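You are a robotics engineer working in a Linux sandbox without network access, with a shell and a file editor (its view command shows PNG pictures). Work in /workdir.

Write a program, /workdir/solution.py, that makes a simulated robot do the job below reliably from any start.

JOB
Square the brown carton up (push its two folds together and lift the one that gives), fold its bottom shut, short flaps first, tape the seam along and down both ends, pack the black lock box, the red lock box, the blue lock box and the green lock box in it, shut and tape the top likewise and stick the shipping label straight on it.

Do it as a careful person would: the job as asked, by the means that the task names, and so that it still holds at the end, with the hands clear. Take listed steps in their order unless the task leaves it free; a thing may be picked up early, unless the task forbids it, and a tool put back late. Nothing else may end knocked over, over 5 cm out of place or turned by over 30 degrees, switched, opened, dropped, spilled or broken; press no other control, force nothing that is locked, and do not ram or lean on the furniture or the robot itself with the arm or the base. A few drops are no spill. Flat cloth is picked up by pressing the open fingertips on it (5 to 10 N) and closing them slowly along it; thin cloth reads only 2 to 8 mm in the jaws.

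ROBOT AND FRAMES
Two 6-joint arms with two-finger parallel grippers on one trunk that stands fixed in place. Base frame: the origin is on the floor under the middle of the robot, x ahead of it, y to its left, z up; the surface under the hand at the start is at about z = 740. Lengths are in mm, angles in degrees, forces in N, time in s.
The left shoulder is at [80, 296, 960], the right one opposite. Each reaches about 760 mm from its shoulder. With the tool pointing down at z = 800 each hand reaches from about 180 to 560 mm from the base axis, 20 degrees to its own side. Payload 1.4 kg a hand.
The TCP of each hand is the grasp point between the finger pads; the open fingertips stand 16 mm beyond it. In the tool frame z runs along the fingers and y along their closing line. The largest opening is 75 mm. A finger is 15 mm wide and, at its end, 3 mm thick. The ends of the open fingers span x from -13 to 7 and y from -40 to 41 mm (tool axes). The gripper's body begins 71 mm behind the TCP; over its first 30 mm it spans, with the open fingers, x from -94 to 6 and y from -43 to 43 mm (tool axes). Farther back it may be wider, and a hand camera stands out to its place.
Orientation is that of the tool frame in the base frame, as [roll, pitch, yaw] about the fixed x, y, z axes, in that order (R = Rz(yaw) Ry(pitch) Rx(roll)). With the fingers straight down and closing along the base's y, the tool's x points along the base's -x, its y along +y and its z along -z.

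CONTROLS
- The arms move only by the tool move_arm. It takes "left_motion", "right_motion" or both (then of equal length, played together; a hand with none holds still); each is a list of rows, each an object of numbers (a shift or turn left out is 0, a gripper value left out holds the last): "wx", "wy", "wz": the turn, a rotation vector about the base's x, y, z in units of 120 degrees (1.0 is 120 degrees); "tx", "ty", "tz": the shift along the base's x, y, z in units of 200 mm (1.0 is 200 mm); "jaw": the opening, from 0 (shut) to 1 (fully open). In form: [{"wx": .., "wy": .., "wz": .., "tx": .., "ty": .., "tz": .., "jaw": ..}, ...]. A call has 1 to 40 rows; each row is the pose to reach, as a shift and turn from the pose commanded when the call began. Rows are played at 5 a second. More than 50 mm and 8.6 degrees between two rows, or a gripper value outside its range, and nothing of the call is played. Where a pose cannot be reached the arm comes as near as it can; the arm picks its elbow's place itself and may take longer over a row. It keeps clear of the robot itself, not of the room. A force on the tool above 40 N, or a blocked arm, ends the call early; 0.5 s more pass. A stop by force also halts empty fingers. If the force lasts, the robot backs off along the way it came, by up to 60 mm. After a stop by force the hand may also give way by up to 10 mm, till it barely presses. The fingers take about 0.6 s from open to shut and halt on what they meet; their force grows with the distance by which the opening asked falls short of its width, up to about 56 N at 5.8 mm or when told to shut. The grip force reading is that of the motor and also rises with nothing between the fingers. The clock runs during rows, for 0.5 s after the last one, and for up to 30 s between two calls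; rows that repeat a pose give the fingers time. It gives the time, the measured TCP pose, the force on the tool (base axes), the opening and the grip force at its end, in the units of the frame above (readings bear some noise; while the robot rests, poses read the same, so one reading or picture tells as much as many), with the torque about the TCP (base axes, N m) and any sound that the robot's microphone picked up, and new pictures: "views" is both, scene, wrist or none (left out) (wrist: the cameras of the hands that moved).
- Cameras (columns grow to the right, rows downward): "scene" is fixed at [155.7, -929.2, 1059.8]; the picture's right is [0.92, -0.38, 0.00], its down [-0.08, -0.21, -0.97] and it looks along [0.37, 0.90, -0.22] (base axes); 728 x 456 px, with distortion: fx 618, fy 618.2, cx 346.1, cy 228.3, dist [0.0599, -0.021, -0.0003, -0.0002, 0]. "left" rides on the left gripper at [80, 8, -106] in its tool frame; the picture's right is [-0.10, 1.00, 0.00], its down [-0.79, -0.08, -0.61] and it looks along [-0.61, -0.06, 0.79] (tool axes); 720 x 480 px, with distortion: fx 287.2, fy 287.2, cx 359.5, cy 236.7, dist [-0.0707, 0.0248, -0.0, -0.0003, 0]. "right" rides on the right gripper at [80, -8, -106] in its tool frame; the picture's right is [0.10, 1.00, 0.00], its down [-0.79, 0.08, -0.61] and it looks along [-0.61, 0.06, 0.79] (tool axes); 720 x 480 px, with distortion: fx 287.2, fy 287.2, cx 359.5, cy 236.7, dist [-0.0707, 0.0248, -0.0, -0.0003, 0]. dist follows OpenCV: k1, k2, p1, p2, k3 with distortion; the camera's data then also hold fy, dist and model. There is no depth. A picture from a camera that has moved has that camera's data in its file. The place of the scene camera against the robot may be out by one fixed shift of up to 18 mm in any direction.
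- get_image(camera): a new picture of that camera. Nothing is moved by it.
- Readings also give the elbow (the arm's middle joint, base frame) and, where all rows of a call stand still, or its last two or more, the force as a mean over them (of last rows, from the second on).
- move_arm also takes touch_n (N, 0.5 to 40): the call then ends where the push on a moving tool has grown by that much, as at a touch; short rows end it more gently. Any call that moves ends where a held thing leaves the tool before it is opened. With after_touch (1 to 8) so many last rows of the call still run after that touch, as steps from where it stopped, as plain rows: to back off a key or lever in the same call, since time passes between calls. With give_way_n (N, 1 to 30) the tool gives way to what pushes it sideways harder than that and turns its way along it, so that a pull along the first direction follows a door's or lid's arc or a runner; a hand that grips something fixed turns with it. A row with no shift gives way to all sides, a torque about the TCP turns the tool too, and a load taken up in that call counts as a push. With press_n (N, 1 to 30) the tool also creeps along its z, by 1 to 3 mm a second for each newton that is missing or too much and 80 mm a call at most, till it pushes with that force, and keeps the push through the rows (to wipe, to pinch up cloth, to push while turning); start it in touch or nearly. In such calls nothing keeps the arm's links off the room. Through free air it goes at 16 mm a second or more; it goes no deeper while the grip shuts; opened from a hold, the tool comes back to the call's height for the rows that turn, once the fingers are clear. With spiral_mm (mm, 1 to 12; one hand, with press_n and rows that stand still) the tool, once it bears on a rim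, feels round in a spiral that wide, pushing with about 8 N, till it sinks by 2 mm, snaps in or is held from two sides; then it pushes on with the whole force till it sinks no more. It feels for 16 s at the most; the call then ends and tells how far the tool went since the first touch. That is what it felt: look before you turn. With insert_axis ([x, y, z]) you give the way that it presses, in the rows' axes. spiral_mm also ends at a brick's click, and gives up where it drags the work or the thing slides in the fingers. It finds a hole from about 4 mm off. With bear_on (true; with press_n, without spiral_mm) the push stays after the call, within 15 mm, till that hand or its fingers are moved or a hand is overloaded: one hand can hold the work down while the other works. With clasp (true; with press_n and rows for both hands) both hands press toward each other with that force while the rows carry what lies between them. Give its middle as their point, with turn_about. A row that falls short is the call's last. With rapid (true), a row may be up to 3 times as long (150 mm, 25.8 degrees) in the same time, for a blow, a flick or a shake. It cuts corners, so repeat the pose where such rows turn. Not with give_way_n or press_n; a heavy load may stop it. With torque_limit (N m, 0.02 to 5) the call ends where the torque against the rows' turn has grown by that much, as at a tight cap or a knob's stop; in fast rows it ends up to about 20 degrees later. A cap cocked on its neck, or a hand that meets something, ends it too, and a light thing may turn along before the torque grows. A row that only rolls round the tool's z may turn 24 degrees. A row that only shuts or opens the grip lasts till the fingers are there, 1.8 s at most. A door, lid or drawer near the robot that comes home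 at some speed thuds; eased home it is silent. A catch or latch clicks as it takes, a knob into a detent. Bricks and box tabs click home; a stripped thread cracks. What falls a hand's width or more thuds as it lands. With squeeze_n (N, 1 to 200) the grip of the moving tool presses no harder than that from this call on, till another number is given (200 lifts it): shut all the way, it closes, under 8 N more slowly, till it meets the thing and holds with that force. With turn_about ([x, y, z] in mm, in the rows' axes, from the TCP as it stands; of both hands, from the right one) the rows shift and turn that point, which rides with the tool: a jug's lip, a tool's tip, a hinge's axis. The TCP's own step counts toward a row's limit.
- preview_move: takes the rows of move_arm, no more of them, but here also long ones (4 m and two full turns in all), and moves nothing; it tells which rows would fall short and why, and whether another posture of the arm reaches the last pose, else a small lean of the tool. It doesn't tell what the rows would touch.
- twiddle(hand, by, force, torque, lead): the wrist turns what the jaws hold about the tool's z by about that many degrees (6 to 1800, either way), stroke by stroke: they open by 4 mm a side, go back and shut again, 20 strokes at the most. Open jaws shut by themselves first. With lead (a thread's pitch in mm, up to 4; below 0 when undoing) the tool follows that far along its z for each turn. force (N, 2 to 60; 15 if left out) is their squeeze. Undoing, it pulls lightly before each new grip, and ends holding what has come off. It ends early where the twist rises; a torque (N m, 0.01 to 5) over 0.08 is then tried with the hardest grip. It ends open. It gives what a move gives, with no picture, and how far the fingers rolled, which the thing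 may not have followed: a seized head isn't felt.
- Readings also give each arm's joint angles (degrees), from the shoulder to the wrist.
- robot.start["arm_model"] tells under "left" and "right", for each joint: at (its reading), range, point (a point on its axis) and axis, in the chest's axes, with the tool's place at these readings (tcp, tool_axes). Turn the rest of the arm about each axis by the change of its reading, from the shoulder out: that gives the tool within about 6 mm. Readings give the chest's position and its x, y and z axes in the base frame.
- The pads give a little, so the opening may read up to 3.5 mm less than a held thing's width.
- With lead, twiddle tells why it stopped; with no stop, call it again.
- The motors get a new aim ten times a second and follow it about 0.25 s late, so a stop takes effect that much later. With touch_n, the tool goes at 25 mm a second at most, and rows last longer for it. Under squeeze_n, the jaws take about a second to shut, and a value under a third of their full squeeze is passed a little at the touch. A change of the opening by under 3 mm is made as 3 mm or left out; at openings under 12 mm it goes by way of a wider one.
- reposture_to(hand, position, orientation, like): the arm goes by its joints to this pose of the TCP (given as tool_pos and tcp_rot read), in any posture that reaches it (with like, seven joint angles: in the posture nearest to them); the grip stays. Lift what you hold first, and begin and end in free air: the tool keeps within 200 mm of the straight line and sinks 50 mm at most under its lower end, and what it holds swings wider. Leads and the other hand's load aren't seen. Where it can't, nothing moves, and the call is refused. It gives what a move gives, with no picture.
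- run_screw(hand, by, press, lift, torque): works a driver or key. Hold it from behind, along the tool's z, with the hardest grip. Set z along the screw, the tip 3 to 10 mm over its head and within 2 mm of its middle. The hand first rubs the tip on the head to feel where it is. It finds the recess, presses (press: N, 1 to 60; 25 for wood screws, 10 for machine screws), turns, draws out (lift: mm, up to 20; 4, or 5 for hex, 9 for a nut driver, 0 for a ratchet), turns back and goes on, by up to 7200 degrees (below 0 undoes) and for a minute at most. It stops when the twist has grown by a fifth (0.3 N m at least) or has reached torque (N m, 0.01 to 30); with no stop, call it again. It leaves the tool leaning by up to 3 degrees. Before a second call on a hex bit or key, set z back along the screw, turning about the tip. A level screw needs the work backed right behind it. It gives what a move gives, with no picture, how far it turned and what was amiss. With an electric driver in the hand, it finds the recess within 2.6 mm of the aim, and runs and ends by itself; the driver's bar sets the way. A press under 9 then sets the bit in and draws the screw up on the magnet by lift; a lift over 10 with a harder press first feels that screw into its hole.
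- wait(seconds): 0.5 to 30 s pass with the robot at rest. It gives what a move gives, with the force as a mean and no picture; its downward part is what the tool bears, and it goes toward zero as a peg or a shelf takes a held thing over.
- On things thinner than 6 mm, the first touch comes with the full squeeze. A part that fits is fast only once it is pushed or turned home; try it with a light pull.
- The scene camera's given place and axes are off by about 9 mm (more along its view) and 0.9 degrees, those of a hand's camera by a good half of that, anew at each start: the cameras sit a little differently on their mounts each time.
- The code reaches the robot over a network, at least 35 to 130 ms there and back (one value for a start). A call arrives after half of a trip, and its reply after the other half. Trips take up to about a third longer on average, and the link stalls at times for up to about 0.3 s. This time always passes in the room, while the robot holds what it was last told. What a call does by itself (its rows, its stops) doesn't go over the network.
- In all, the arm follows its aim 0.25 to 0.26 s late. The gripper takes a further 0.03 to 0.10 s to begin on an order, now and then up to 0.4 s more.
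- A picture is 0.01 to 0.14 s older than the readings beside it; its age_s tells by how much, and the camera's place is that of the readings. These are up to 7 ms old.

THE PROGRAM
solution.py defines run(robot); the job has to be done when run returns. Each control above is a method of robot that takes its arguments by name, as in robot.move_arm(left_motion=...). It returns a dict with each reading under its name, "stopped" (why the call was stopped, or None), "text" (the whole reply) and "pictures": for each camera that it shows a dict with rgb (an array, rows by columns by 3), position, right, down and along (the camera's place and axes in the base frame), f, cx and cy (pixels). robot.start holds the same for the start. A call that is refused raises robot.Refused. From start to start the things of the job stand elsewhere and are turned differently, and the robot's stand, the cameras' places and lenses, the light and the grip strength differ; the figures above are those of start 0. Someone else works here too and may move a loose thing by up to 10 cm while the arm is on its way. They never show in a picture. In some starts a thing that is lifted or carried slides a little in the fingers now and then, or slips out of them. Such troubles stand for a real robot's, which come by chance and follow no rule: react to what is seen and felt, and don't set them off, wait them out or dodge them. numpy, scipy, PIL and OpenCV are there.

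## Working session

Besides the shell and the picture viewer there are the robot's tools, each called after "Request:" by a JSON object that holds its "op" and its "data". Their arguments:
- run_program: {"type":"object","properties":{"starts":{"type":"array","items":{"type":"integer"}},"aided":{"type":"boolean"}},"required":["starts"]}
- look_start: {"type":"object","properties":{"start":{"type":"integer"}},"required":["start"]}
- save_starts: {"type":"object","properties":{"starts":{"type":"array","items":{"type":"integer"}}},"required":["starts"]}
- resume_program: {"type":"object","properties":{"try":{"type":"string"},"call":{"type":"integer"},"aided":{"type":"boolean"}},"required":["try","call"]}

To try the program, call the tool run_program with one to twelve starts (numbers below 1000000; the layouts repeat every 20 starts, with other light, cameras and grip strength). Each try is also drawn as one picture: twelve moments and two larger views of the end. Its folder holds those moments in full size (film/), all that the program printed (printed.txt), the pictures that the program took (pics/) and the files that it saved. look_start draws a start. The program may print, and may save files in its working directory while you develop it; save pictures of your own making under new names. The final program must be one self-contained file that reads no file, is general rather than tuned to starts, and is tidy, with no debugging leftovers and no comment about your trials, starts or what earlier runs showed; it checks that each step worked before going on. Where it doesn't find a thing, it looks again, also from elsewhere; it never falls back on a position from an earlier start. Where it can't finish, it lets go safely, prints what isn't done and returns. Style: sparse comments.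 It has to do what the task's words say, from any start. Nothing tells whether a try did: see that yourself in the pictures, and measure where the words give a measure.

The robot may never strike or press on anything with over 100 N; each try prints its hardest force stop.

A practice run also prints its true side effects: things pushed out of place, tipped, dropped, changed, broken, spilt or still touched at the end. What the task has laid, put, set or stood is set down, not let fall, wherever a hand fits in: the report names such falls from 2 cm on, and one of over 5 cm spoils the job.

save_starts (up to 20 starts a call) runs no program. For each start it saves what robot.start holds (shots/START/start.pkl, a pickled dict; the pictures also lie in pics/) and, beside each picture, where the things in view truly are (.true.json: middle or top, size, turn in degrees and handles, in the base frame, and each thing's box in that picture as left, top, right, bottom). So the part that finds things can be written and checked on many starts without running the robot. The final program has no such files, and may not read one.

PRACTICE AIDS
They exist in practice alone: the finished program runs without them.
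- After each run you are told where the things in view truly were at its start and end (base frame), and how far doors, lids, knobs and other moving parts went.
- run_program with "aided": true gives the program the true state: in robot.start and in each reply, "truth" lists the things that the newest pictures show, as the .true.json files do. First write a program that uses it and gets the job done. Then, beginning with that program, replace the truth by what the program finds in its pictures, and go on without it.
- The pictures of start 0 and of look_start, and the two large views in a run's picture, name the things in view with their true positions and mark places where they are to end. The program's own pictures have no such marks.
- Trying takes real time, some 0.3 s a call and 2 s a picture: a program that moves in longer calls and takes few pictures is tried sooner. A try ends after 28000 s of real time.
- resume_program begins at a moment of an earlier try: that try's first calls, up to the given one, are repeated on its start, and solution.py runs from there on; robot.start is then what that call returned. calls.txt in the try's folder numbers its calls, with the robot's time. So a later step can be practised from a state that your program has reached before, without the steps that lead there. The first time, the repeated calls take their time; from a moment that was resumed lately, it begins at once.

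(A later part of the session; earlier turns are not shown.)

```bash
cd /workdir/dev; cat boxes.py job.py
```

```text
BOX_MASS = .2
BOX_BALLS = np.array([[x, y, 18, 18] for x in (-30, 0, 30) for y in (-10, 10)] +
                     [[x, y, z, 5] for x in (-43, 0, 43) for y in (-23.5, 23.5) for z in (5, 31)])


def box_grip(lean, offset, way_round=0, depth=17):
    """The tool in a box's frame, its fingers on the long sides."""
    lean, offset, way_round, depth = np.broadcast_arrays(lean, offset, way_round, depth)
    return pose(R=turn(Z, way_round)) @ tip_at(np.stack([offset, 0 * offset, BOX[2] - depth], -1), turn(-Y, lean) @ axes(-Z, x=X))


def over(T):
    """Short ways down to these tool poses."""
    return np.stack([shifted(T @ pose(-35 * Z), 25 * Z), shifted(T, 24 * Z), T], -3)


def askew(side):
    return pose(18 * Z, turn(X, side)) @ pose(-18 * Z)


class Boxes(Seeing):
    """Finds room on the table and moves the lock boxes."""

    def room_for(self, F, lo, hi, skip):
        """How far a footprint at the places F stays from the other things."""
        P = apply(F[..., None, :, :], ring(rectangle(lo[0], hi[0], lo[1], hi[1], 12), 10))
        return np.min([block_gap(P, 0, *b) for name, b in self.blocks.items() if not name.startswith(('table', *skip))], 0)

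    def box_gap(self, B, blocks):
        P = apply(B[..., None, :, :], BOX_BALLS[:, :3])
        return np.min([block_gap(P, BOX_BALLS[:, 3], *b) for b in blocks], 0)

    def choose_work_place(self):
        """Where the carton is to stand, and what has to stay free for it."""
        x, y, yaw = combinations([410, 425, 440], np.arange(-165, -84, 10), [39])
        F = pose(np.c_[x, y, 0 * x + TABLE], turn(Z, yaw))
        skip = ('carton', 'platform', *COLOURS)
        room = np.minimum(self.room_for(F, [-90, -120], [155, 120], skip), 50) + np.minimum(self.room_for(F, [-30, -200], [30, 0], (*skip, 'gun')), 50)
        edge = self.on_table(apply(F[:, None], rectangle(-90, 90, -115, 115))).min(1)
        self.work = F[np.argmax(room + np.minimum(edge, 20) * 3 - np.hypot(x - 425, y + 135) / 3)]
        self.zone = block(self.work, [-95, -125, 0], [155, 125, 36])
        print('work', placing(self.work), room.max(), edge.max())
        self.make_room([self.zone])

    def make_room(self, blocks):
        for colour in sorted(set(COLOURS) & set(self.blocks), key=lambda c: self.box_gap(self.boxes[c], blocks)):
            if self.box_gap(self.boxes[colour], blocks) < 5:
                self.move_box(colour, self.free_places(colour, blocks))

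    def free_places(self, colour, avoid=(), grip=None):
        """Places for a box on the table, best first; with a grip, those at which the right hand can take it so."""
        x, y, yaw = combinations(np.arange(235, 690, 25), np.arange(-385, 400, 25), np.arange(0, 360 if grip is not None else 180, 20))
        B = pose(np.c_[x, y, 0 * x + TABLE], turn(Z, yaw))
        room = self.box_gap(B, [self.zone, *avoid] + [b for name, b in self.blocks.items() if name not in ('table', colour)])
        sides = self.box_gap(B[:, None] @ pose([[0, 30, 0], [0, -30, 0]]), [b for name, b in self.blocks.items() if name not in ('table', colour)]).min(1)
        usable = (room > 18) & (sides > 0) & (self.on_table(B[:, :3, 3]) > 60)
        B, bonus = B[usable], np.minimum(room, 50)[usable] / 10
        if grip is None:
            handy = [np.abs(norm(B[:, :2, 3] - [60, 300 * SIDE[h]], axis=1) - 380) / 40 + np.abs(B[:, 1, 3] - 150) / 60 - bonus for h in HANDS]
            return B[np.transpose([np.argsort(cost)[:160:4] for cost in handy]).ravel()]
        return B[[i for score, i in self.ranked('right', over(B @ grip), (colour, 'table'), 75, bonus + np.minimum(B[:, 1, 3], 0) / 25)[:120:2]]]

    def hold_box(self, h, grip):
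        self.grip = grip
        self.arms[h].hold(grip, BOX_BALLS, 18 * Z, BOX_MASS)

    def take_box(self, h, colour, grip, side=0):
        """False where the box is no longer where it was, or is missed."""
        arm, above = self.arms[h], over(self.boxes[colour] @ askew(side) @ grip)[0]
        if not self.arrive({h: above}, lambda views: self.find_box(colour, views), jaw={h: 75}):
            return False
        way = over(self.boxes[colour] @ askew(side) @ grip)
        self.go(**{h: way[1:]}, speed=60, hold=1)
        self.stay(h, jaw={h: 0}, hold=4, squeeze_n=20)
        if not 51 < arm.width < 59:
            self.stay(h, jaw={h: 75}, hold=2)
            self.go(**{h: way[1::-1]}, speed=70)
            return False
        del self.blocks[colour]
        self.hold_box(h, grip)
        self.go(**{h: way[1::-1]}, speed=70, hold=1, views='wrist')
        return self.check_box(h, colour)

    def check_box(self, h, colour):
        """Looks how the box sits in the fingers. False where it has left them."""
        arm = self.arms[h]
        B = arm.now @ inv(self.grip)
        if arm.width < 45:
            arm.drop()
            self.put_box(colour, place(placing(B)))
            self.find_box(colour)
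            return False
        seen, share, length = BOX_TOP.carried(self.seen(False)[0], B, [10, 1.5, 5, 1.5, 6, 1.5], [[x, 0, z, 0, 0, 0] for x in (0, -8, 8) for z in (0, -6)])
        print('   in hand', colour, (inv(B) @ seen)[:3, 3], rotvec((inv(B) @ seen)[:3, :3]), round(share, 2), round(length))
        if share > .8 and length > 100:
            along = B @ pose(apply(inv(B) @ seen, 36 * Z) * X)
            self.hold_box(h, inv(along if near(along @ pose(36 * Z), seen @ pose(36 * Z), 4, 4) else seen) @ arm.now)
        self.show_box(h, colour)
        return True

    def plan_move(self, colour, places):
        lean, offset, way_round, side = combinations(np.arange(-60, 61, 10), [-20, 0, 20], [0, 180], [-24, -16, -8, 0, 8, 16, 24])
        grips = box_grip(lean, offset, way_round, 20)
        ease = -np.abs(side) - np.abs(lean) / 15 - np.abs(offset) / 10
        options = []
        for h in HANDS:
            found = self.ranked(h, over(self.boxes[colour] @ askew(side) @ grips), (colour, 'table'), 75, ease, False, 8)
            if not found or not len(places):
                continue
            score, i = np.array(found[:40]).T
            k, j = combinations(np.arange(len(i)), np.arange(2 * len(places)))
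            i, goals = i.astype(int)[k], places[j // 2] @ pose(R=turn(Z, 180. * (j % 2)))
            options += [(s, h, grips[i[n]], side[i[n]], goals[n])
                        for s, n in self.ranked(h, over(goals @ grips[i]), (colour, 'table'), 70, score[k] - j / 24, False, count=20)[:1]]
        if not options:
            raise Failed(f'no way to move the {colour} box')
        return max(options, key=lambda o: o[0])

    def move_box(self, colour, places):
        """Sets a box down at one of these places, the earlier the better."""
        for attempt in range(5):
            self.park(*HANDS)
            score, h, grip, side, goal = self.plan_move(colour, places)
            print('move', colour, h, score, side, placing(goal))
            if not self.take_box(h, colour, grip, side):
                continue
            self.travel(**{h: over(goal @ grip)[0]}, views='wrist')
            if not self.check_box(h, colour):
                continue
            way = over(goal @ self.grip)
            self.go(**{h: way[1:]}, speed=50, hold=1)
            self.arms[h].drop()
            self.stay(h, hold=1)
            self.stay(h, jaw={h: 75}, hold=2)
            self.put_box(colour, goal)
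            self.go(**{h: way[1::-1]}, speed=80, hold=1, views='wrist')
            return self.find_box(colour, self.seen())
        raise Failed(f'the {colour} box cannot be taken')


FLAT_PLACE = np.array([465., -90, 0])


class Job(Boxes):
    def on_wall(self, angle, x, R):
        """The fingertips under the fold that rises, in the flat carton's frame."""
        angle = np.asarray(angle, float)
        c, s = np.cos(np.radians(angle)), np.sin(np.radians(angle))
        r, out = np.interp(angle, [0, 45, 90, 110], [154.5, 149, 142, 138]), np.interp(angle, [0, 6, 45, 90], [1, 6, 7, 6])
        p = np.stack([0 * c, -109.5 - r * c - out * s, 4 + r * s - out * c], -1)
        return tip_at(p + x * X, turn(X, np.interp(angle, [20, 90], [0, 10])) @ R)

    def plan_square(self, C):
        """A way for the left fingertips in between the layers and a place for the right ones, in the carton's frame."""
        tilt, side, roll, y = combinations([28, 36, 45], np.arange(-50, 31, 10), [90, -90], [10, 40, 70, 95])
        way = np.array([[-136, 0, 40], [-136, 0, 0], [-114, 0, 0], [-112, 0, 3]]) + y[:, None, None] * Y
        pins = tip_at(way, facing(0, tilt, side, roll)[:, None])
        borne = np.flatnonzero(self.on_table(apply(C, way[:, -1])) > 8)
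        bonus = 4 * (roll > 0) - tilt / 10 - np.abs(side + 15) / 8 - np.abs(y - 40) / 30
        left = self.ranked('left', C @ pins[borne], ('carton', 'table'), 0, bonus[borne], count=40)
        tilt, side, yaw, x = combinations([-10, 0, 10, 20, 30, 40], [3, 10], [-30, -15, 0, 15, 30], [-30, -15, 0, 15, 30])
        R = facing(yaw, tilt, side)
        arcs = self.on_wall([0, 10, 30, 60, 90, 115, 135], x[:, None, None], R[:, None])
        arcs[:, 0, 1, 3] -= 6
        right = self.ranked('right', C @ arcs, ('carton', 'table'), 0, -np.abs(yaw) / 6 - np.abs(tilt - 10) / 12 - np.abs(x + 15) / 20, count=40)
        score, i, j = self.pair({'left': C @ pins[borne][:, [3] * 7], 'right': C @ arcs}, {'left': left, 'right': right})
        print('square', placing(C), left[:1], right[:1], score)
        return (pins[borne[i]], x[j], R[j]) if score > 18 and self.plan_stand(carton_pose(*placing(C) - [6, 0, 0])) else None

    def flat_place(self):
        """A place to which the flat carton can be drawn and where there is room to square it up."""
        C, outline = self.flat, ([-122, -261], [122, 110], ('carton', 'platform'))
        moves = np.transpose(combinations(np.arange(-100, 221, 20), np.arange(-100, 161, 20), np.arange(-40, 41, 10)))
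        goals = pose(apply(C, -75 * Y) + moves * [1, 1, 0], turn(Z, moves[:, 2]) @ C[:3, :3]) @ pose(75 * Y)
        room = self.room_for(goals, *outline)
        cost = norm(moves * [1, 1, 3], axis=1) / 2 + norm((np.array([placing(G) for G in goals]) - FLAT_PLACE) * [1, .7, 2.5], axis=1) - 3 * np.minimum(room, 25)
        usable = (room > 8) & (goals[:, 0, 3] > 430) & (self.on_table(apply(goals, [-122, 40, 0])) > 20)
        least = min(self.room_for(C, *outline) - 2, 8)
        free = (G for G in goals[usable][np.argsort(cost[usable])[:200]] if self.room_for(blend(C, G, np.linspace(0, 1, 8)), *outline).min() > least)
        return next((G for G, attempt in zip(free, range(8)) if self.plan_square(G)), None)

    def slide_flat(self):
        """Moves boxes that are in the way; then fingertips pressed on the flat carton draw it to a better place."""
        zone = block(place(FLAT_PLACE), [-150, -261, 0], [122, 110, 36])
        order, blocks = sorted(COLOURS, key=lambda c: self.box_gap(self.boxes[c], [zone])), self.blocks
        for count in range(5):
            self.blocks = {name: b for name, b in blocks.items() if name not in order[:count]}
            G, self.blocks = self.flat_place(), blocks
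            if G is not None:
                break
        else:
            raise Failed('no room to square the carton up')
        print('clear', order[:count])
        for colour in order[:count]:
            self.move_box(colour, self.free_places(colour, [block(G, [-190, -270, 0], [130, 150, 36])]))
        self.find_flat()
        C = self.flat
        tilt, way_round, x, y = combinations(np.arange(-20, 31, 10), [0, 30, -30, 60, -60, 90, -90], [-25, 0, 25, 50], [-110, -75, -40])
        holds = tip_at(np.c_[x, y, 0 * x + 8], facing(0, tilt, 0, way_round))
        ways = shifted(blend(C, G, [0, 0, .5, 1, 1]) @ holds[:, None], np.array([50, 0, 0, 0, 50])[:, None] * Z)
        found = [(score, h, i) for h in HANDS for score, i in self.ranked(h, ways, ('carton', 'table'), 70, -np.abs(tilt) / 5 - np.hypot(x, y + 75) / 15, False, count=20)]
        if not found:
            raise Failed('the flat carton is out of reach')
        score, h, i = max(found)
        print('slide', placing(G), h, score, tilt[i], way_round[i], x[i], y[i])
        self.travel(**{h: ways[i, 0]}, jaw={h: 70})
        self.go(**{h: shifted(ways[i, 1], 3 * Z)}, speed=60)
        self.go(**{h: ways[i, 1]}, rows=4, push={h: -8 * Z})
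        along = unit(ways[i, 3, :3, 3] - ways[i, 1, :3, 3] + 1e-6)
        self.stay(h, push={h: 2 * along - 8 * Z})
        self.go(**{h: ways[i, 2:4]}, speed=40, spin=15, hold=1)
        self.state(self.arms[h].exerted())
        self.stay(h, push={h: 0 * Z})
        self.go(**{h: ways[i, 4]})
        self.put_flat(G)

    def pin_down(self, pin, height):
        """The left fingertips feel for the table, then slide in over the lower layer. False where they have missed it."""
        self.go(left=pin[0], speed=60)
        self.go(left=shifted(pin[1], 5 * Z), speed=50)
        self.go(left=pin[1], rows=4, push={'left': -12 * Z})
        table = self.left.tip[2]
        lift = (np.clip(table - TABLE, -1, 4) + height) * Z
        self.go(left=shifted(pin[1], lift + 4 * Z), rows=3, push={'left': 0 * Z})
        self.go(left=shifted(pin[1], lift), hold=1)
        z1 = self.left.tip[2]
        self.go(left=shifted(pin[2], lift), speed=25)
        z2 = self.left.tip[2]
        self.go(left=pin[3], rows=4, push={'left': -12 * Z})
        print('pin', height, round(table - TABLE, 1), np.array([z1, z2, self.left.tip[2]]) - table, apply(inv(self.flat), self.left.tip))
        return 1.5 < self.left.tip[2] - table < 7.5

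    def raise_walls(self, x, R, toward):
        """Lifts the far fold, over the upright until the walls stay square. False where they do not follow."""
        C, shape, squared = self.flat, carton_shape(True, FLAP), False
        at = lambda *angles: C @ self.on_wall(angles, x, R)
        start = shifted(at(0)[0], -6 * C[:3, 1])
        self.go(right=start, speed=60)
        self.go(right=at(0), speed=10, push={'right': 4 * unit((toward - start[:3, 3]) * [1, 1, 0])})
        self.go(right=at(6, 12, 20, 30), speed=35)
        self.go(right=at(40, 50, 60), speed=60, push={'right': C[:3, 1]})
        self.state()
        for hold in (55, 90, 120):
            self.go(right=at(*np.linspace(60, 138, 8)[1:]), speed=110, hold=hold, push={'right': -Z})
            self.go(left=self.left.goal, right=at(*np.linspace(138, 60, 8)[1:]), speed=70, hold=2, push={'right': 0 * Z}, views='wrist')
            views = self.seen()
            fits = [shape.fit(views, [*placing(C @ pose(WIDE / 2 * np.sin(np.radians(s)) * Y)), s, 0, 0, 0, 0]) for s in range(-28, 21, 8)]
            p, share, length = max(fits, key=lambda f: f[1] * f[2])
            print('walls', p, share, length, self.wall_angle())
            squared = share > .55 and length > 600
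            if not squared or p[3] > -2:
                break
        if squared:
            self.shear = p[3]
            self.put_carton(carton_pose(*p[:3]))
        return squared

    def square(self):
        """Holds the lower layer down and lifts the fold that gives."""
        heights = [4.5, 6, 3.5, 7, 5]
        for attempt in range(12):
            plan = self.plan_square(self.flat)
            if plan is None:
                self.slide_flat()
                self.find_flat()
                continue
            pin, x, R = plan
            goals = {'left': self.flat @ shifted(pin[0], 40 * Z), 'right': self.flat @ shifted(self.on_wall(0, x, R), [0, -6, 90])}
            if not self.arrive(goals, self.find_flat, jaw={h: 0 for h in HANDS}):
                continue
            pin = self.flat @ pin
            squared = self.pin_down(pin, heights[0]) and self.raise_walls(x, R, pin[3, :3, 3])
            self.go(left=shifted(pin[3], -70 * pin[3, :3, 2]), right=self.above('right', 40), push={'left': 0 * Z})
            if squared:
                return self.find_carton()
            heights = np.roll(heights, -1)
            self.find_flat()
        raise Failed('the carton cannot be squared up')

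    def on_flap(self, side, angles, along, R, r=62.):
        """Tool poses with the shut fingertips on the outside of a flap."""
        F = self.carton @ flap_pose(side, np.asarray(angles, float))
        return tip_at(apply(F, np.stack(np.broadcast_arrays(6., along, r), -1)), R, [-1.5, 0, 12])

    def plan_stand(self, K, below=FLAP, sag=4.):
        """The carton's way from lying to standing at the work place, the hand for it and that hand's way."""
        goal, t = carton_pose(*placing(self.work), TALL / 2 + below), np.linspace(0, 1, 9)[1:]
        start = bearing(K[:3, 1]) - 90
        y, swing, roll, off = combinations([-50, -25, 0, 25, 50], [-55, -45, -30, -15, 0, 15, 30, 45, 55], [90, -90], [0, -10, -20])
        path = pose(blend(K, goal, t)[:, :3, 3], turn(Z, start + np.interp(t, [.2, 1], [0, wrap(bearing(goal[:3, 0]) - start, 180)])) @ turn(Y, 90 * t - 90))
        path = shifted(path, (TABLE + np.interp(t, [.3, .6], [0, 15]) - apply(path[:, None], outline(below))[..., 2].min(-1))[:, None] * Z)
        end = pose(goal[:3, 3], path[-1:, :3, :3])
        grips = pose(y[:, None] * Y + 54 * Z, turn(X, swing) @ DOWN @ turn(Z, roll))
        first = K @ pose(flap_pose(0, 0)[:3, 3]) @ pose(54 * Z, turn(-Y, off)) @ pose(-54 * Z) @ grips
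        carried = np.r_[path, end, end] @ flap_pose(0, np.r_[np.interp(t, [0, .4], [-12, -sag]), -sag, 0]) @ grips[:, None]
        ways = np.concatenate([(first @ pose(-55 * Z))[:, None], first[:, None], carried, carried[:, -1:] @ pose(-45 * Z)], 1)
        flaps, found = [b for name, b in carton_blocks(K, (0, 0, 0, 0), below).items() if 'flap' in name], []
        for h in HANDS:
            free = np.flatnonzero(np.min([block_gap(*self.arms[h].balls(first, 30), *b) for b in flaps], 0) > 2)
            bonus = (off / 4 - np.abs(y) / 20 - np.abs(swing) / 20)[free]
            found += [(score, h, free[i]) for score, i in self.ranked(h, ways[free], ('carton', *COLOURS), 20, bonus, count=40)]
        score, h, i = max(found, default=(-99, None, 0))
        self.info = round(score, 1), y[i], swing[i], roll[i], off[i]
        return (path, h, ways[i]) if score > -3 else None

    def stand_up(self):
        """Takes the lying carton by its upper long flap, lets it swing under the hand and stands it at the work place."""
        for attempt in range(6):
            plan = self.plan_stand(self.carton, self.below)
            if plan is None:
                raise Failed('no way to stand the carton up')
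            path, h, way = plan
            print('stand', h, self.info)
            swept = [block(K, *outline(self.below)[[0, -1]]) for K in path]
            print('   swept', {n[:8]: round(min(block_gap(apply(b[0], self.corners(b[1])), 0, *s) for s in swept)) for n, b in self.blocks.items() if n.startswith(('gun', 'feeder', *COLOURS))})
            self.make_room(swept)
            self.park(self.other(h).hand)
            if not self.arrive({h: way[0]}, self.find_carton, jaw={h: 36}):
                continue
            self.go(**{h: way[1]}, speed=60)
            self.stay(h, jaw={h: 0}, hold=4, squeeze_n=25)
            if 1 < self.arms[h].width < 6:
                self.go(**{h: way[2:-3]}, speed=100, spin=30, hold=3)
                self.go(**{h: way[-3]}, speed=30)
                self.go(**{h: way[-2]}, spin=20, hold=2)
                self.state(self.arms[h].width)
                self.put_carton(carton_pose(*placing(self.work), TALL / 2 + self.below), below=self.below)
            self.stay(h, jaw={h: 36}, hold=3)
            self.go(**{h: self.arms[h].goal @ pose(-45 * Z)}, speed=80)
            self.find_carton()
            if self.carton[2, 2] > .5:
                return
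        raise Failed('the carton does not stand up')

    def corners(self, half):
        return np.transpose(combinations(*[np.linspace(-a, a, 5) for a in half]))
```

```bash
cd /workdir/dev; cat pack.py; cat dry.py
```

```text
TIP_CORNERS = np.array([[x, y, 16.] for x in (-7, 6.5) for y in (-3, 3)])


SLOTS = ((False, 1), (False, -1), (True, 1), (True, -1))


class PackJob(FoldJob):
    def lay_down(self, goal, force=11., pivot=np.array([-48., 0, 0])):
        """Lifts the standing carton between two fingertips, so that it swings over, and lays it down with its open end near."""
        K = self.carton
        first, last = K @ pose(pivot), goal @ pose([-pivot[0], 0, -pivot[2]], turn(Y, 90))
        path = blend(first, last, [0, .3, .4, 1, 1])
        path[1:-1, 2, 3] = TABLE + np.array([160, 182, 140])
        azimuth, tilt, roll = combinations(np.arange(-60, 61, 15), np.arange(30, 59, 7), np.arange(0, 360, 15))
        ways, ranks, points = {}, {}, {}
        for h, s in SIDE.items():
            R = facing(azimuth - 90 * s, tilt, 0, roll)
            depth = s * R[:, 1] @ TIP_CORNERS.T
            points[h], depth = TIP_CORNERS[depth.argmin(1)], np.sort(depth, 1)
            holds = tip_at(s * LONG / 2 * Y, R, points[h])
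            ways[h] = path[[0, 0, 1, 2, 3, 4, 4]] @ shifted(holds[:, None], s * np.array([25, 0, 0, 0, 0, 0, 25])[:, None] * Y)
            body = hand_balls(h, 0)
            off = s * apply(holds[:, None], body[:, :3])[..., 1] - body[:, 3] - LONG / 2
            free = np.flatnonzero((off > .1 * (16 - body[:, 2]) - 4).all(1))
            bonus = 6 * np.minimum(depth[:, 1] - depth[:, 0], 1.5) - np.abs(azimuth) / 20
            ranks[h] = [(score, free[i]) for score, i in self.ranked(h, ways[h][free], 'carton', 0, bonus[free], count=40)]
        score, *chosen = self.pair(ways, ranks)
        if chosen[0] is None:
            raise Failed('no hold to turn the carton over by')
        print('lay', score, [(azimuth[i], tilt[i], roll[i]) for i in chosen], [r[0] for r in ranks.values()])
        at = lambda k: {h: ways[h][i, k] for h, i in zip(HANDS, chosen)}
        inward = lambda F, n: {h: -n * s * F[:3, 1] for h, s in SIDE.items()}
        if not self.arrive(at(0), self.find_carton, jaw={h: 0 for h in HANDS}):
            return
        for h, i in zip(HANDS, chosen):
            self.arms[h].point = points[h][i]
        self.go(**at(1), speed=25)
        self.go(**at(1), rows=8, push=inward(first, force), hold=1)
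        self.go(**at([2, 3]), speed=25, push=inward(path[2], force), hold=8)
        self.go(**at([4, 5]), speed=30, push=inward(last, force))
        self.go(**at(5), rows=6, push=inward(last, 0))
        self.go(**at(6), speed=50)
        self.state()
        self.left.point = self.right.point = TIP
        self.put_carton(goal, (0, 0, 0, 0), 2)
        self.end = 'top'
        self.find_carton()

    def turn_over(self):
        for attempt in range(4):
            self.make_room([self.zone])
            self.lay_down(carton_pose(*placing(self.work @ pose(36 * X))))
            if self.carton[2, 2] < .5:
                return self.stand_up()
        raise Failed('the carton cannot be turned over')

    def inside(self, x, y, z, tilt, yaw):
        """A box in the carton, by its middle and that middle's height over the floor."""
        x, y, z, tilt, yaw = np.broadcast_arrays(x, y, z + FLOOR - TALL / 2 - self.below, tilt, yaw)
        return self.carton @ pose(np.stack([x, y, z], -1), turn(-Y, tilt) @ turn(Z, yaw)) @ pose(-18 * Z)

    def slot_ways(self, slot, grips):
        """For each grip, the best way of lowering a box into a corner of the carton: score, grip and the box's way."""
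        (far, end), arm = slot, self.right
        x, y, tilt, way_round = (a[:, None] for a in combinations([22, 28, 34] if far else [-18, -12, -6], [54] if end > 0 else np.arange(-60, -46, 3),
                                                                  [10, 15, 20] if far else [-4, 0, 4], [90, -90]))
        share = np.array([0, .35, .75, 1, 1])
        B = self.inside(x * share, y * (.6 + .4 * share), np.array([195, 145, 100, 62, 21]) + np.abs(tilt) / 2, 15 + (tilt - 15) * np.minimum(1.6 * share, 1), way_round)
        walls = [b for name, b in self.blocks.items() if name.startswith(('carton wall', 'carton flap', *self.packed))]
        loose = self.box_gap(B, walls).min(1)
        others = tuple(name for name in self.blocks if not name.startswith(('carton wall', 'carton flap', 'leaflet', *self.packed)))
        found = []
        for grip in grips:
            room = arm.room(B @ grip).min(1)
            i = np.flatnonzero(room > 1)
            if len(i):
                with arm.supposing(held=NOTHING):
                    gap = self.clearance('right', B[i] @ grip, others, 63, True).min(1)
                score = np.minimum(gap, 7) + np.minimum(loose[i], 7) + np.minimum(room[i], 8) / 2 - np.abs(tilt[i, 0]) / 10 - x[i, 0] * (not far) / 8
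                k = i[score.argmax()]
                found.append((score.max(), grip, B[k], np.array([gap[score.argmax()], loose[k], room[k], x[k, 0], y[k, 0], tilt[k, 0], way_round[k, 0]])))
        if not found:
            raise Failed('no way into the carton')
        return sorted(found, key=lambda f: -f[0])

    def draw_near(self, colour):
        """The shut fingers draw a box to the near wall."""
        x, y, z = apply(inv(self.carton), apply(self.boxes[colour], 18 * Z))
        tilt, lean, off, way_round = (a[:, None] for a in combinations([0, 4, 8, 12], np.arange(0, 25, 4), np.arange(-20, 21, 5), [90, -90]))
        tips = np.stack(np.broadcast_arrays([x + 20, x + 42, x + 42, -16, -6, -6], (y + off) * [.6, 1, 1, 1, 1, .6], z + np.array([150, 40, 6, 6, 40, 150])), -1)
        ways = self.carton @ tip_at(tips, turn(-Y, np.maximum(tilt, [8, 0, 0, 0, 0, 0])) @ turn(Z, way_round) @ turn(-Y, lean) @ axes(-Z, x=X))
        gap = self.clearance('right', ways, ('carton inside', colour), 0, True).min(1)
        aside = np.maximum(np.abs(off - way_round / 15) - 8, 0)[:, 0]
        i = np.argmax(np.where(self.right.room(ways).min(1) > 1, np.minimum(gap, 6) - aside / 2, -99))
        print('draw', gap[i], [a[i, 0] for a in (tilt, lean, off, way_round)])
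        self.travel(right=ways[i, 0], jaw={'right': 0})
        self.go(right=ways[i, 1:3], speed=90, hold=1)
        self.go(right=ways[i, 3], speed=35, push={'right': -self.carton[:3, 0]}, hold=2)
        self.state('drawn', apply(inv(self.carton), self.right.tip), self.right.exerted())
        self.go(right=ways[i, 4:], speed=110, push={'right': 0 * Z})
        self.put_box(colour, self.inside(-45, y, 18, 0, 90))

    def look_inside(self):
        """Finds the carton and the boxes in it anew. Gives those that are not seen lying flat on its floor."""
        before, unseen = inv(self.carton), set(self.packed)
        self.find_carton()
        K = self.carton
        for colour in self.packed:
            self.put_box(colour, K @ before @ self.boxes[colour])
        for look in ((250, 85, 0), (260, 75, 50), (260, 75, -50)):
            views = self.watch(apply(K, -10 * Z), ('right',), *look) if unseen else []
            for view in views:
                panels = [(K @ flap_pose(side, 0), K @ flap_pose(side, angle), (LONG if side % 180 == 0 else WIDE) / 2) for side, angle in self.flaps.items()]
                view.hide(pose(), [np.r_[apply(W, [[0, -a, -TALL], [0, a, -TALL]]), apply(F, [[0, -a, FLAP], [0, a, FLAP]])]
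                                   for W, F, a in panels if apply(inv(W), view.T[:3, 3])[0] > 0], 3)
            for colour in list(unseen) * len(views):
                B = self.boxes[colour]
                right = lambda p: box_colour(views, place(p, B[2, 3])) == colour and (np.abs(apply(inv(K), place(p)[:3, 3])[:2]) < [55, 85]).all()
                p = PACKED_TOP.spot(views, placing(B), (.75, 100), 50, np.arange(-30, 31, 7.5), right)
                print('   inside', self.count, colour, [(round(f[1], 2), round(f[2])) for f in PACKED_TOP.fits])
                if p is not None:
                    self.put_box(colour, place(p, B[2, 3]))
                    unseen.remove(colour)
        self.show_packed()
        return unseen

    def pack_box(self, colour, slot):
        lean, offset = combinations([16, 20, 24], [-28, -20, -12, -4, 4])
        for attempt in range(8):
            options = [(o[0] - abs(apply(o[1], TIP)[0]) / 30, o[1]) for o in self.slot_ways(slot, box_grip(lean, offset, 0, 16))]
            score, grips = map(np.array, zip(*sorted((o for o in options if o[0] > max(o[0] for o in options) - 1.5), key=lambda o: -o[0])))
            both = (pose(R=turn(Z, [0, 180.]))[:, None] @ grips).reshape(-1, 4, 4)
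            found = self.ranked('right', over(self.boxes[colour] @ both), (colour, 'table'), 75, np.tile(score, 2), most=10)
            if not found:
                self.move_box(colour, self.free_places(colour, [block(self.carton, *outline(self.below)[[0, -1]])], grips[0]))
                continue
            twin, i = divmod(found[0][1], len(grips))
            self.put_box(colour, self.boxes[colour] @ pose(R=turn(Z, 180. * twin)))
            self.park('left')
            if self.take_box('right', colour, grips[i]) and self.lower_box(colour, slot):
                return
        raise Failed(f'the {colour} box cannot be packed')

    def lower_box(self, colour, slot):
        """False where the box is lost on the way."""
        for attempt in range(4):
            score, grip, way, info = self.slot_ways(slot, [self.grip])[0]
            print('slot', colour, round(score, 1), info, apply(grip, TIP), rotvec(grip[:3, :3] @ axes(-Z, x=X).T))
            self.travel(right=way[0] @ grip, hold=1, views='wrist')
            if not self.check_box('right', colour):
                return False
            if self.find_carton(self.seen()) and near(grip, self.grip, 3, 3) and near(self.right.goal, way[0] @ grip, 5, 5):
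                break
        way = way @ self.grip
        self.go(right=way[1:4], speed=70, spin=25)
        self.go(right=way[4], speed=40, hold=1)
        self.show_box('right', colour)
        self.right.drop()
        self.stay('right', hold=1)
        self.stay('right', jaw={'right': 63}, hold=2)
        self.put_box(colour, place(placing(way[4] @ inv(self.grip)), TABLE + FLOOR))
        self.packed.append(colour)
        self.go(right=way[3::-1], speed=110)
        self.state()
        return True

    def pack(self):
        self.packed = []
        for colour, slot in zip(COLOURS, SLOTS):
            self.pack_box(colour, slot)
            if not slot[0]:
                self.draw_near(colour)
            print('unseen', self.look_inside())
        for colour in COLOURS:
            del self.blocks[colour]
# dry run against a perfect robot and perfect sight: dry.py run call [experiment code]
import os, sys
os.makedirs('/tmp/dry%d' % os.getpid(), exist_ok=True); os.chdir('/tmp/dry%d' % os.getpid())
open('out.txt','w').close()
exec(open('/workdir/solution.py').read())
src, n0 = sys.argv[1], int(sys.argv[2])
class Fake:
    Refused = Exception
    def __init__(s):
        l = [l for l in pickle.load(open(f'/workdir/runs/{src}/log2.pkl','rb')) if l['n']==n0][0]; s.start = dict(l['reply']); s.r = dict(s.start)
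    def move_arm(s, **a):
        r = dict(s.r); r.pop('pictures', None); r['truth'] = []
        for h in HANDS:
            if h+'_motion' in a:
                T = fk(h, g.arms[h].q)
                r[h+'_tool_pos'] = list(T[:3,3]); r[h+'_tcp_rot'] = list(Rotation.from_matrix(T[:3,:3]).as_euler('xyz', degrees=True))
                n = len(a[h+'_motion']); j = a[h+'_motion'][-1].get('jaw')
                if j is not None: r[h+'_gripper_width'] = 75*j or {20: 55, 200: 22}.get(a.get('squeeze_n'), 3 * ('squeeze_n' in a))
        r['time'] = round(r['time']+n*.2+.6,1); r['stopped']=None
        s.r = r
        return r
class V:
    T = pose(); hide = lambda *a: 0
Seeing.seen = lambda s, *a: [V()]
def _find(self, name, target, spot, views=(), hands=HANDS, far=330., **options):
    if not views: self.watch(target, hands, far, **options)
    if name == 'carton':
        K = self.carton; return np.array([*K[:2, 3], bearing(K[:3, 1]) - 90, 0, *self.flaps.values()])
    return placing({'flat carton': self.flat, 'tape gun': self.gun, 'label': self.label}.get(name, self.boxes.get(name.split()[0])))
Seeing.find = _find
Shape.fit = lambda s, v, p: (np.array(p, float), 1, 1000 - abs(p[3]))
Shape.carried = lambda s, v, F, *a: (F, 1, 1000)
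Shape.fits = []
Rig.wall_angle = lambda s: 0
Shape.spot = lambda s, v, p, *a: p; View.hide = Rig.show_packed = Rig.show_label = Rig.state = Rig.against = Rig.show_box = Rig.show_gun = Rig.frame = Rig.survey = lambda *a: None
Rig.find_carton = Seeing.find_carton; Shape.stays = lambda *a: True
g = Rig(Fake()).resume(src)
g.__dict__.setdefault('home', g.gun); g.__dict__.pop('seen', 0)
try: exec(sys.argv[3]) if len(sys.argv) > 3 else main(g)
except Failed as e: print('FAILED', e)
except Exception as e:
    import traceback; print(traceback.format_exc()[-900:])
_print(open('out.txt').read()[-int(os.environ.get('N', 6000)):], 'end', g.reply['time'], round(time.process_time()), flush=True)
os._exit(0)
```

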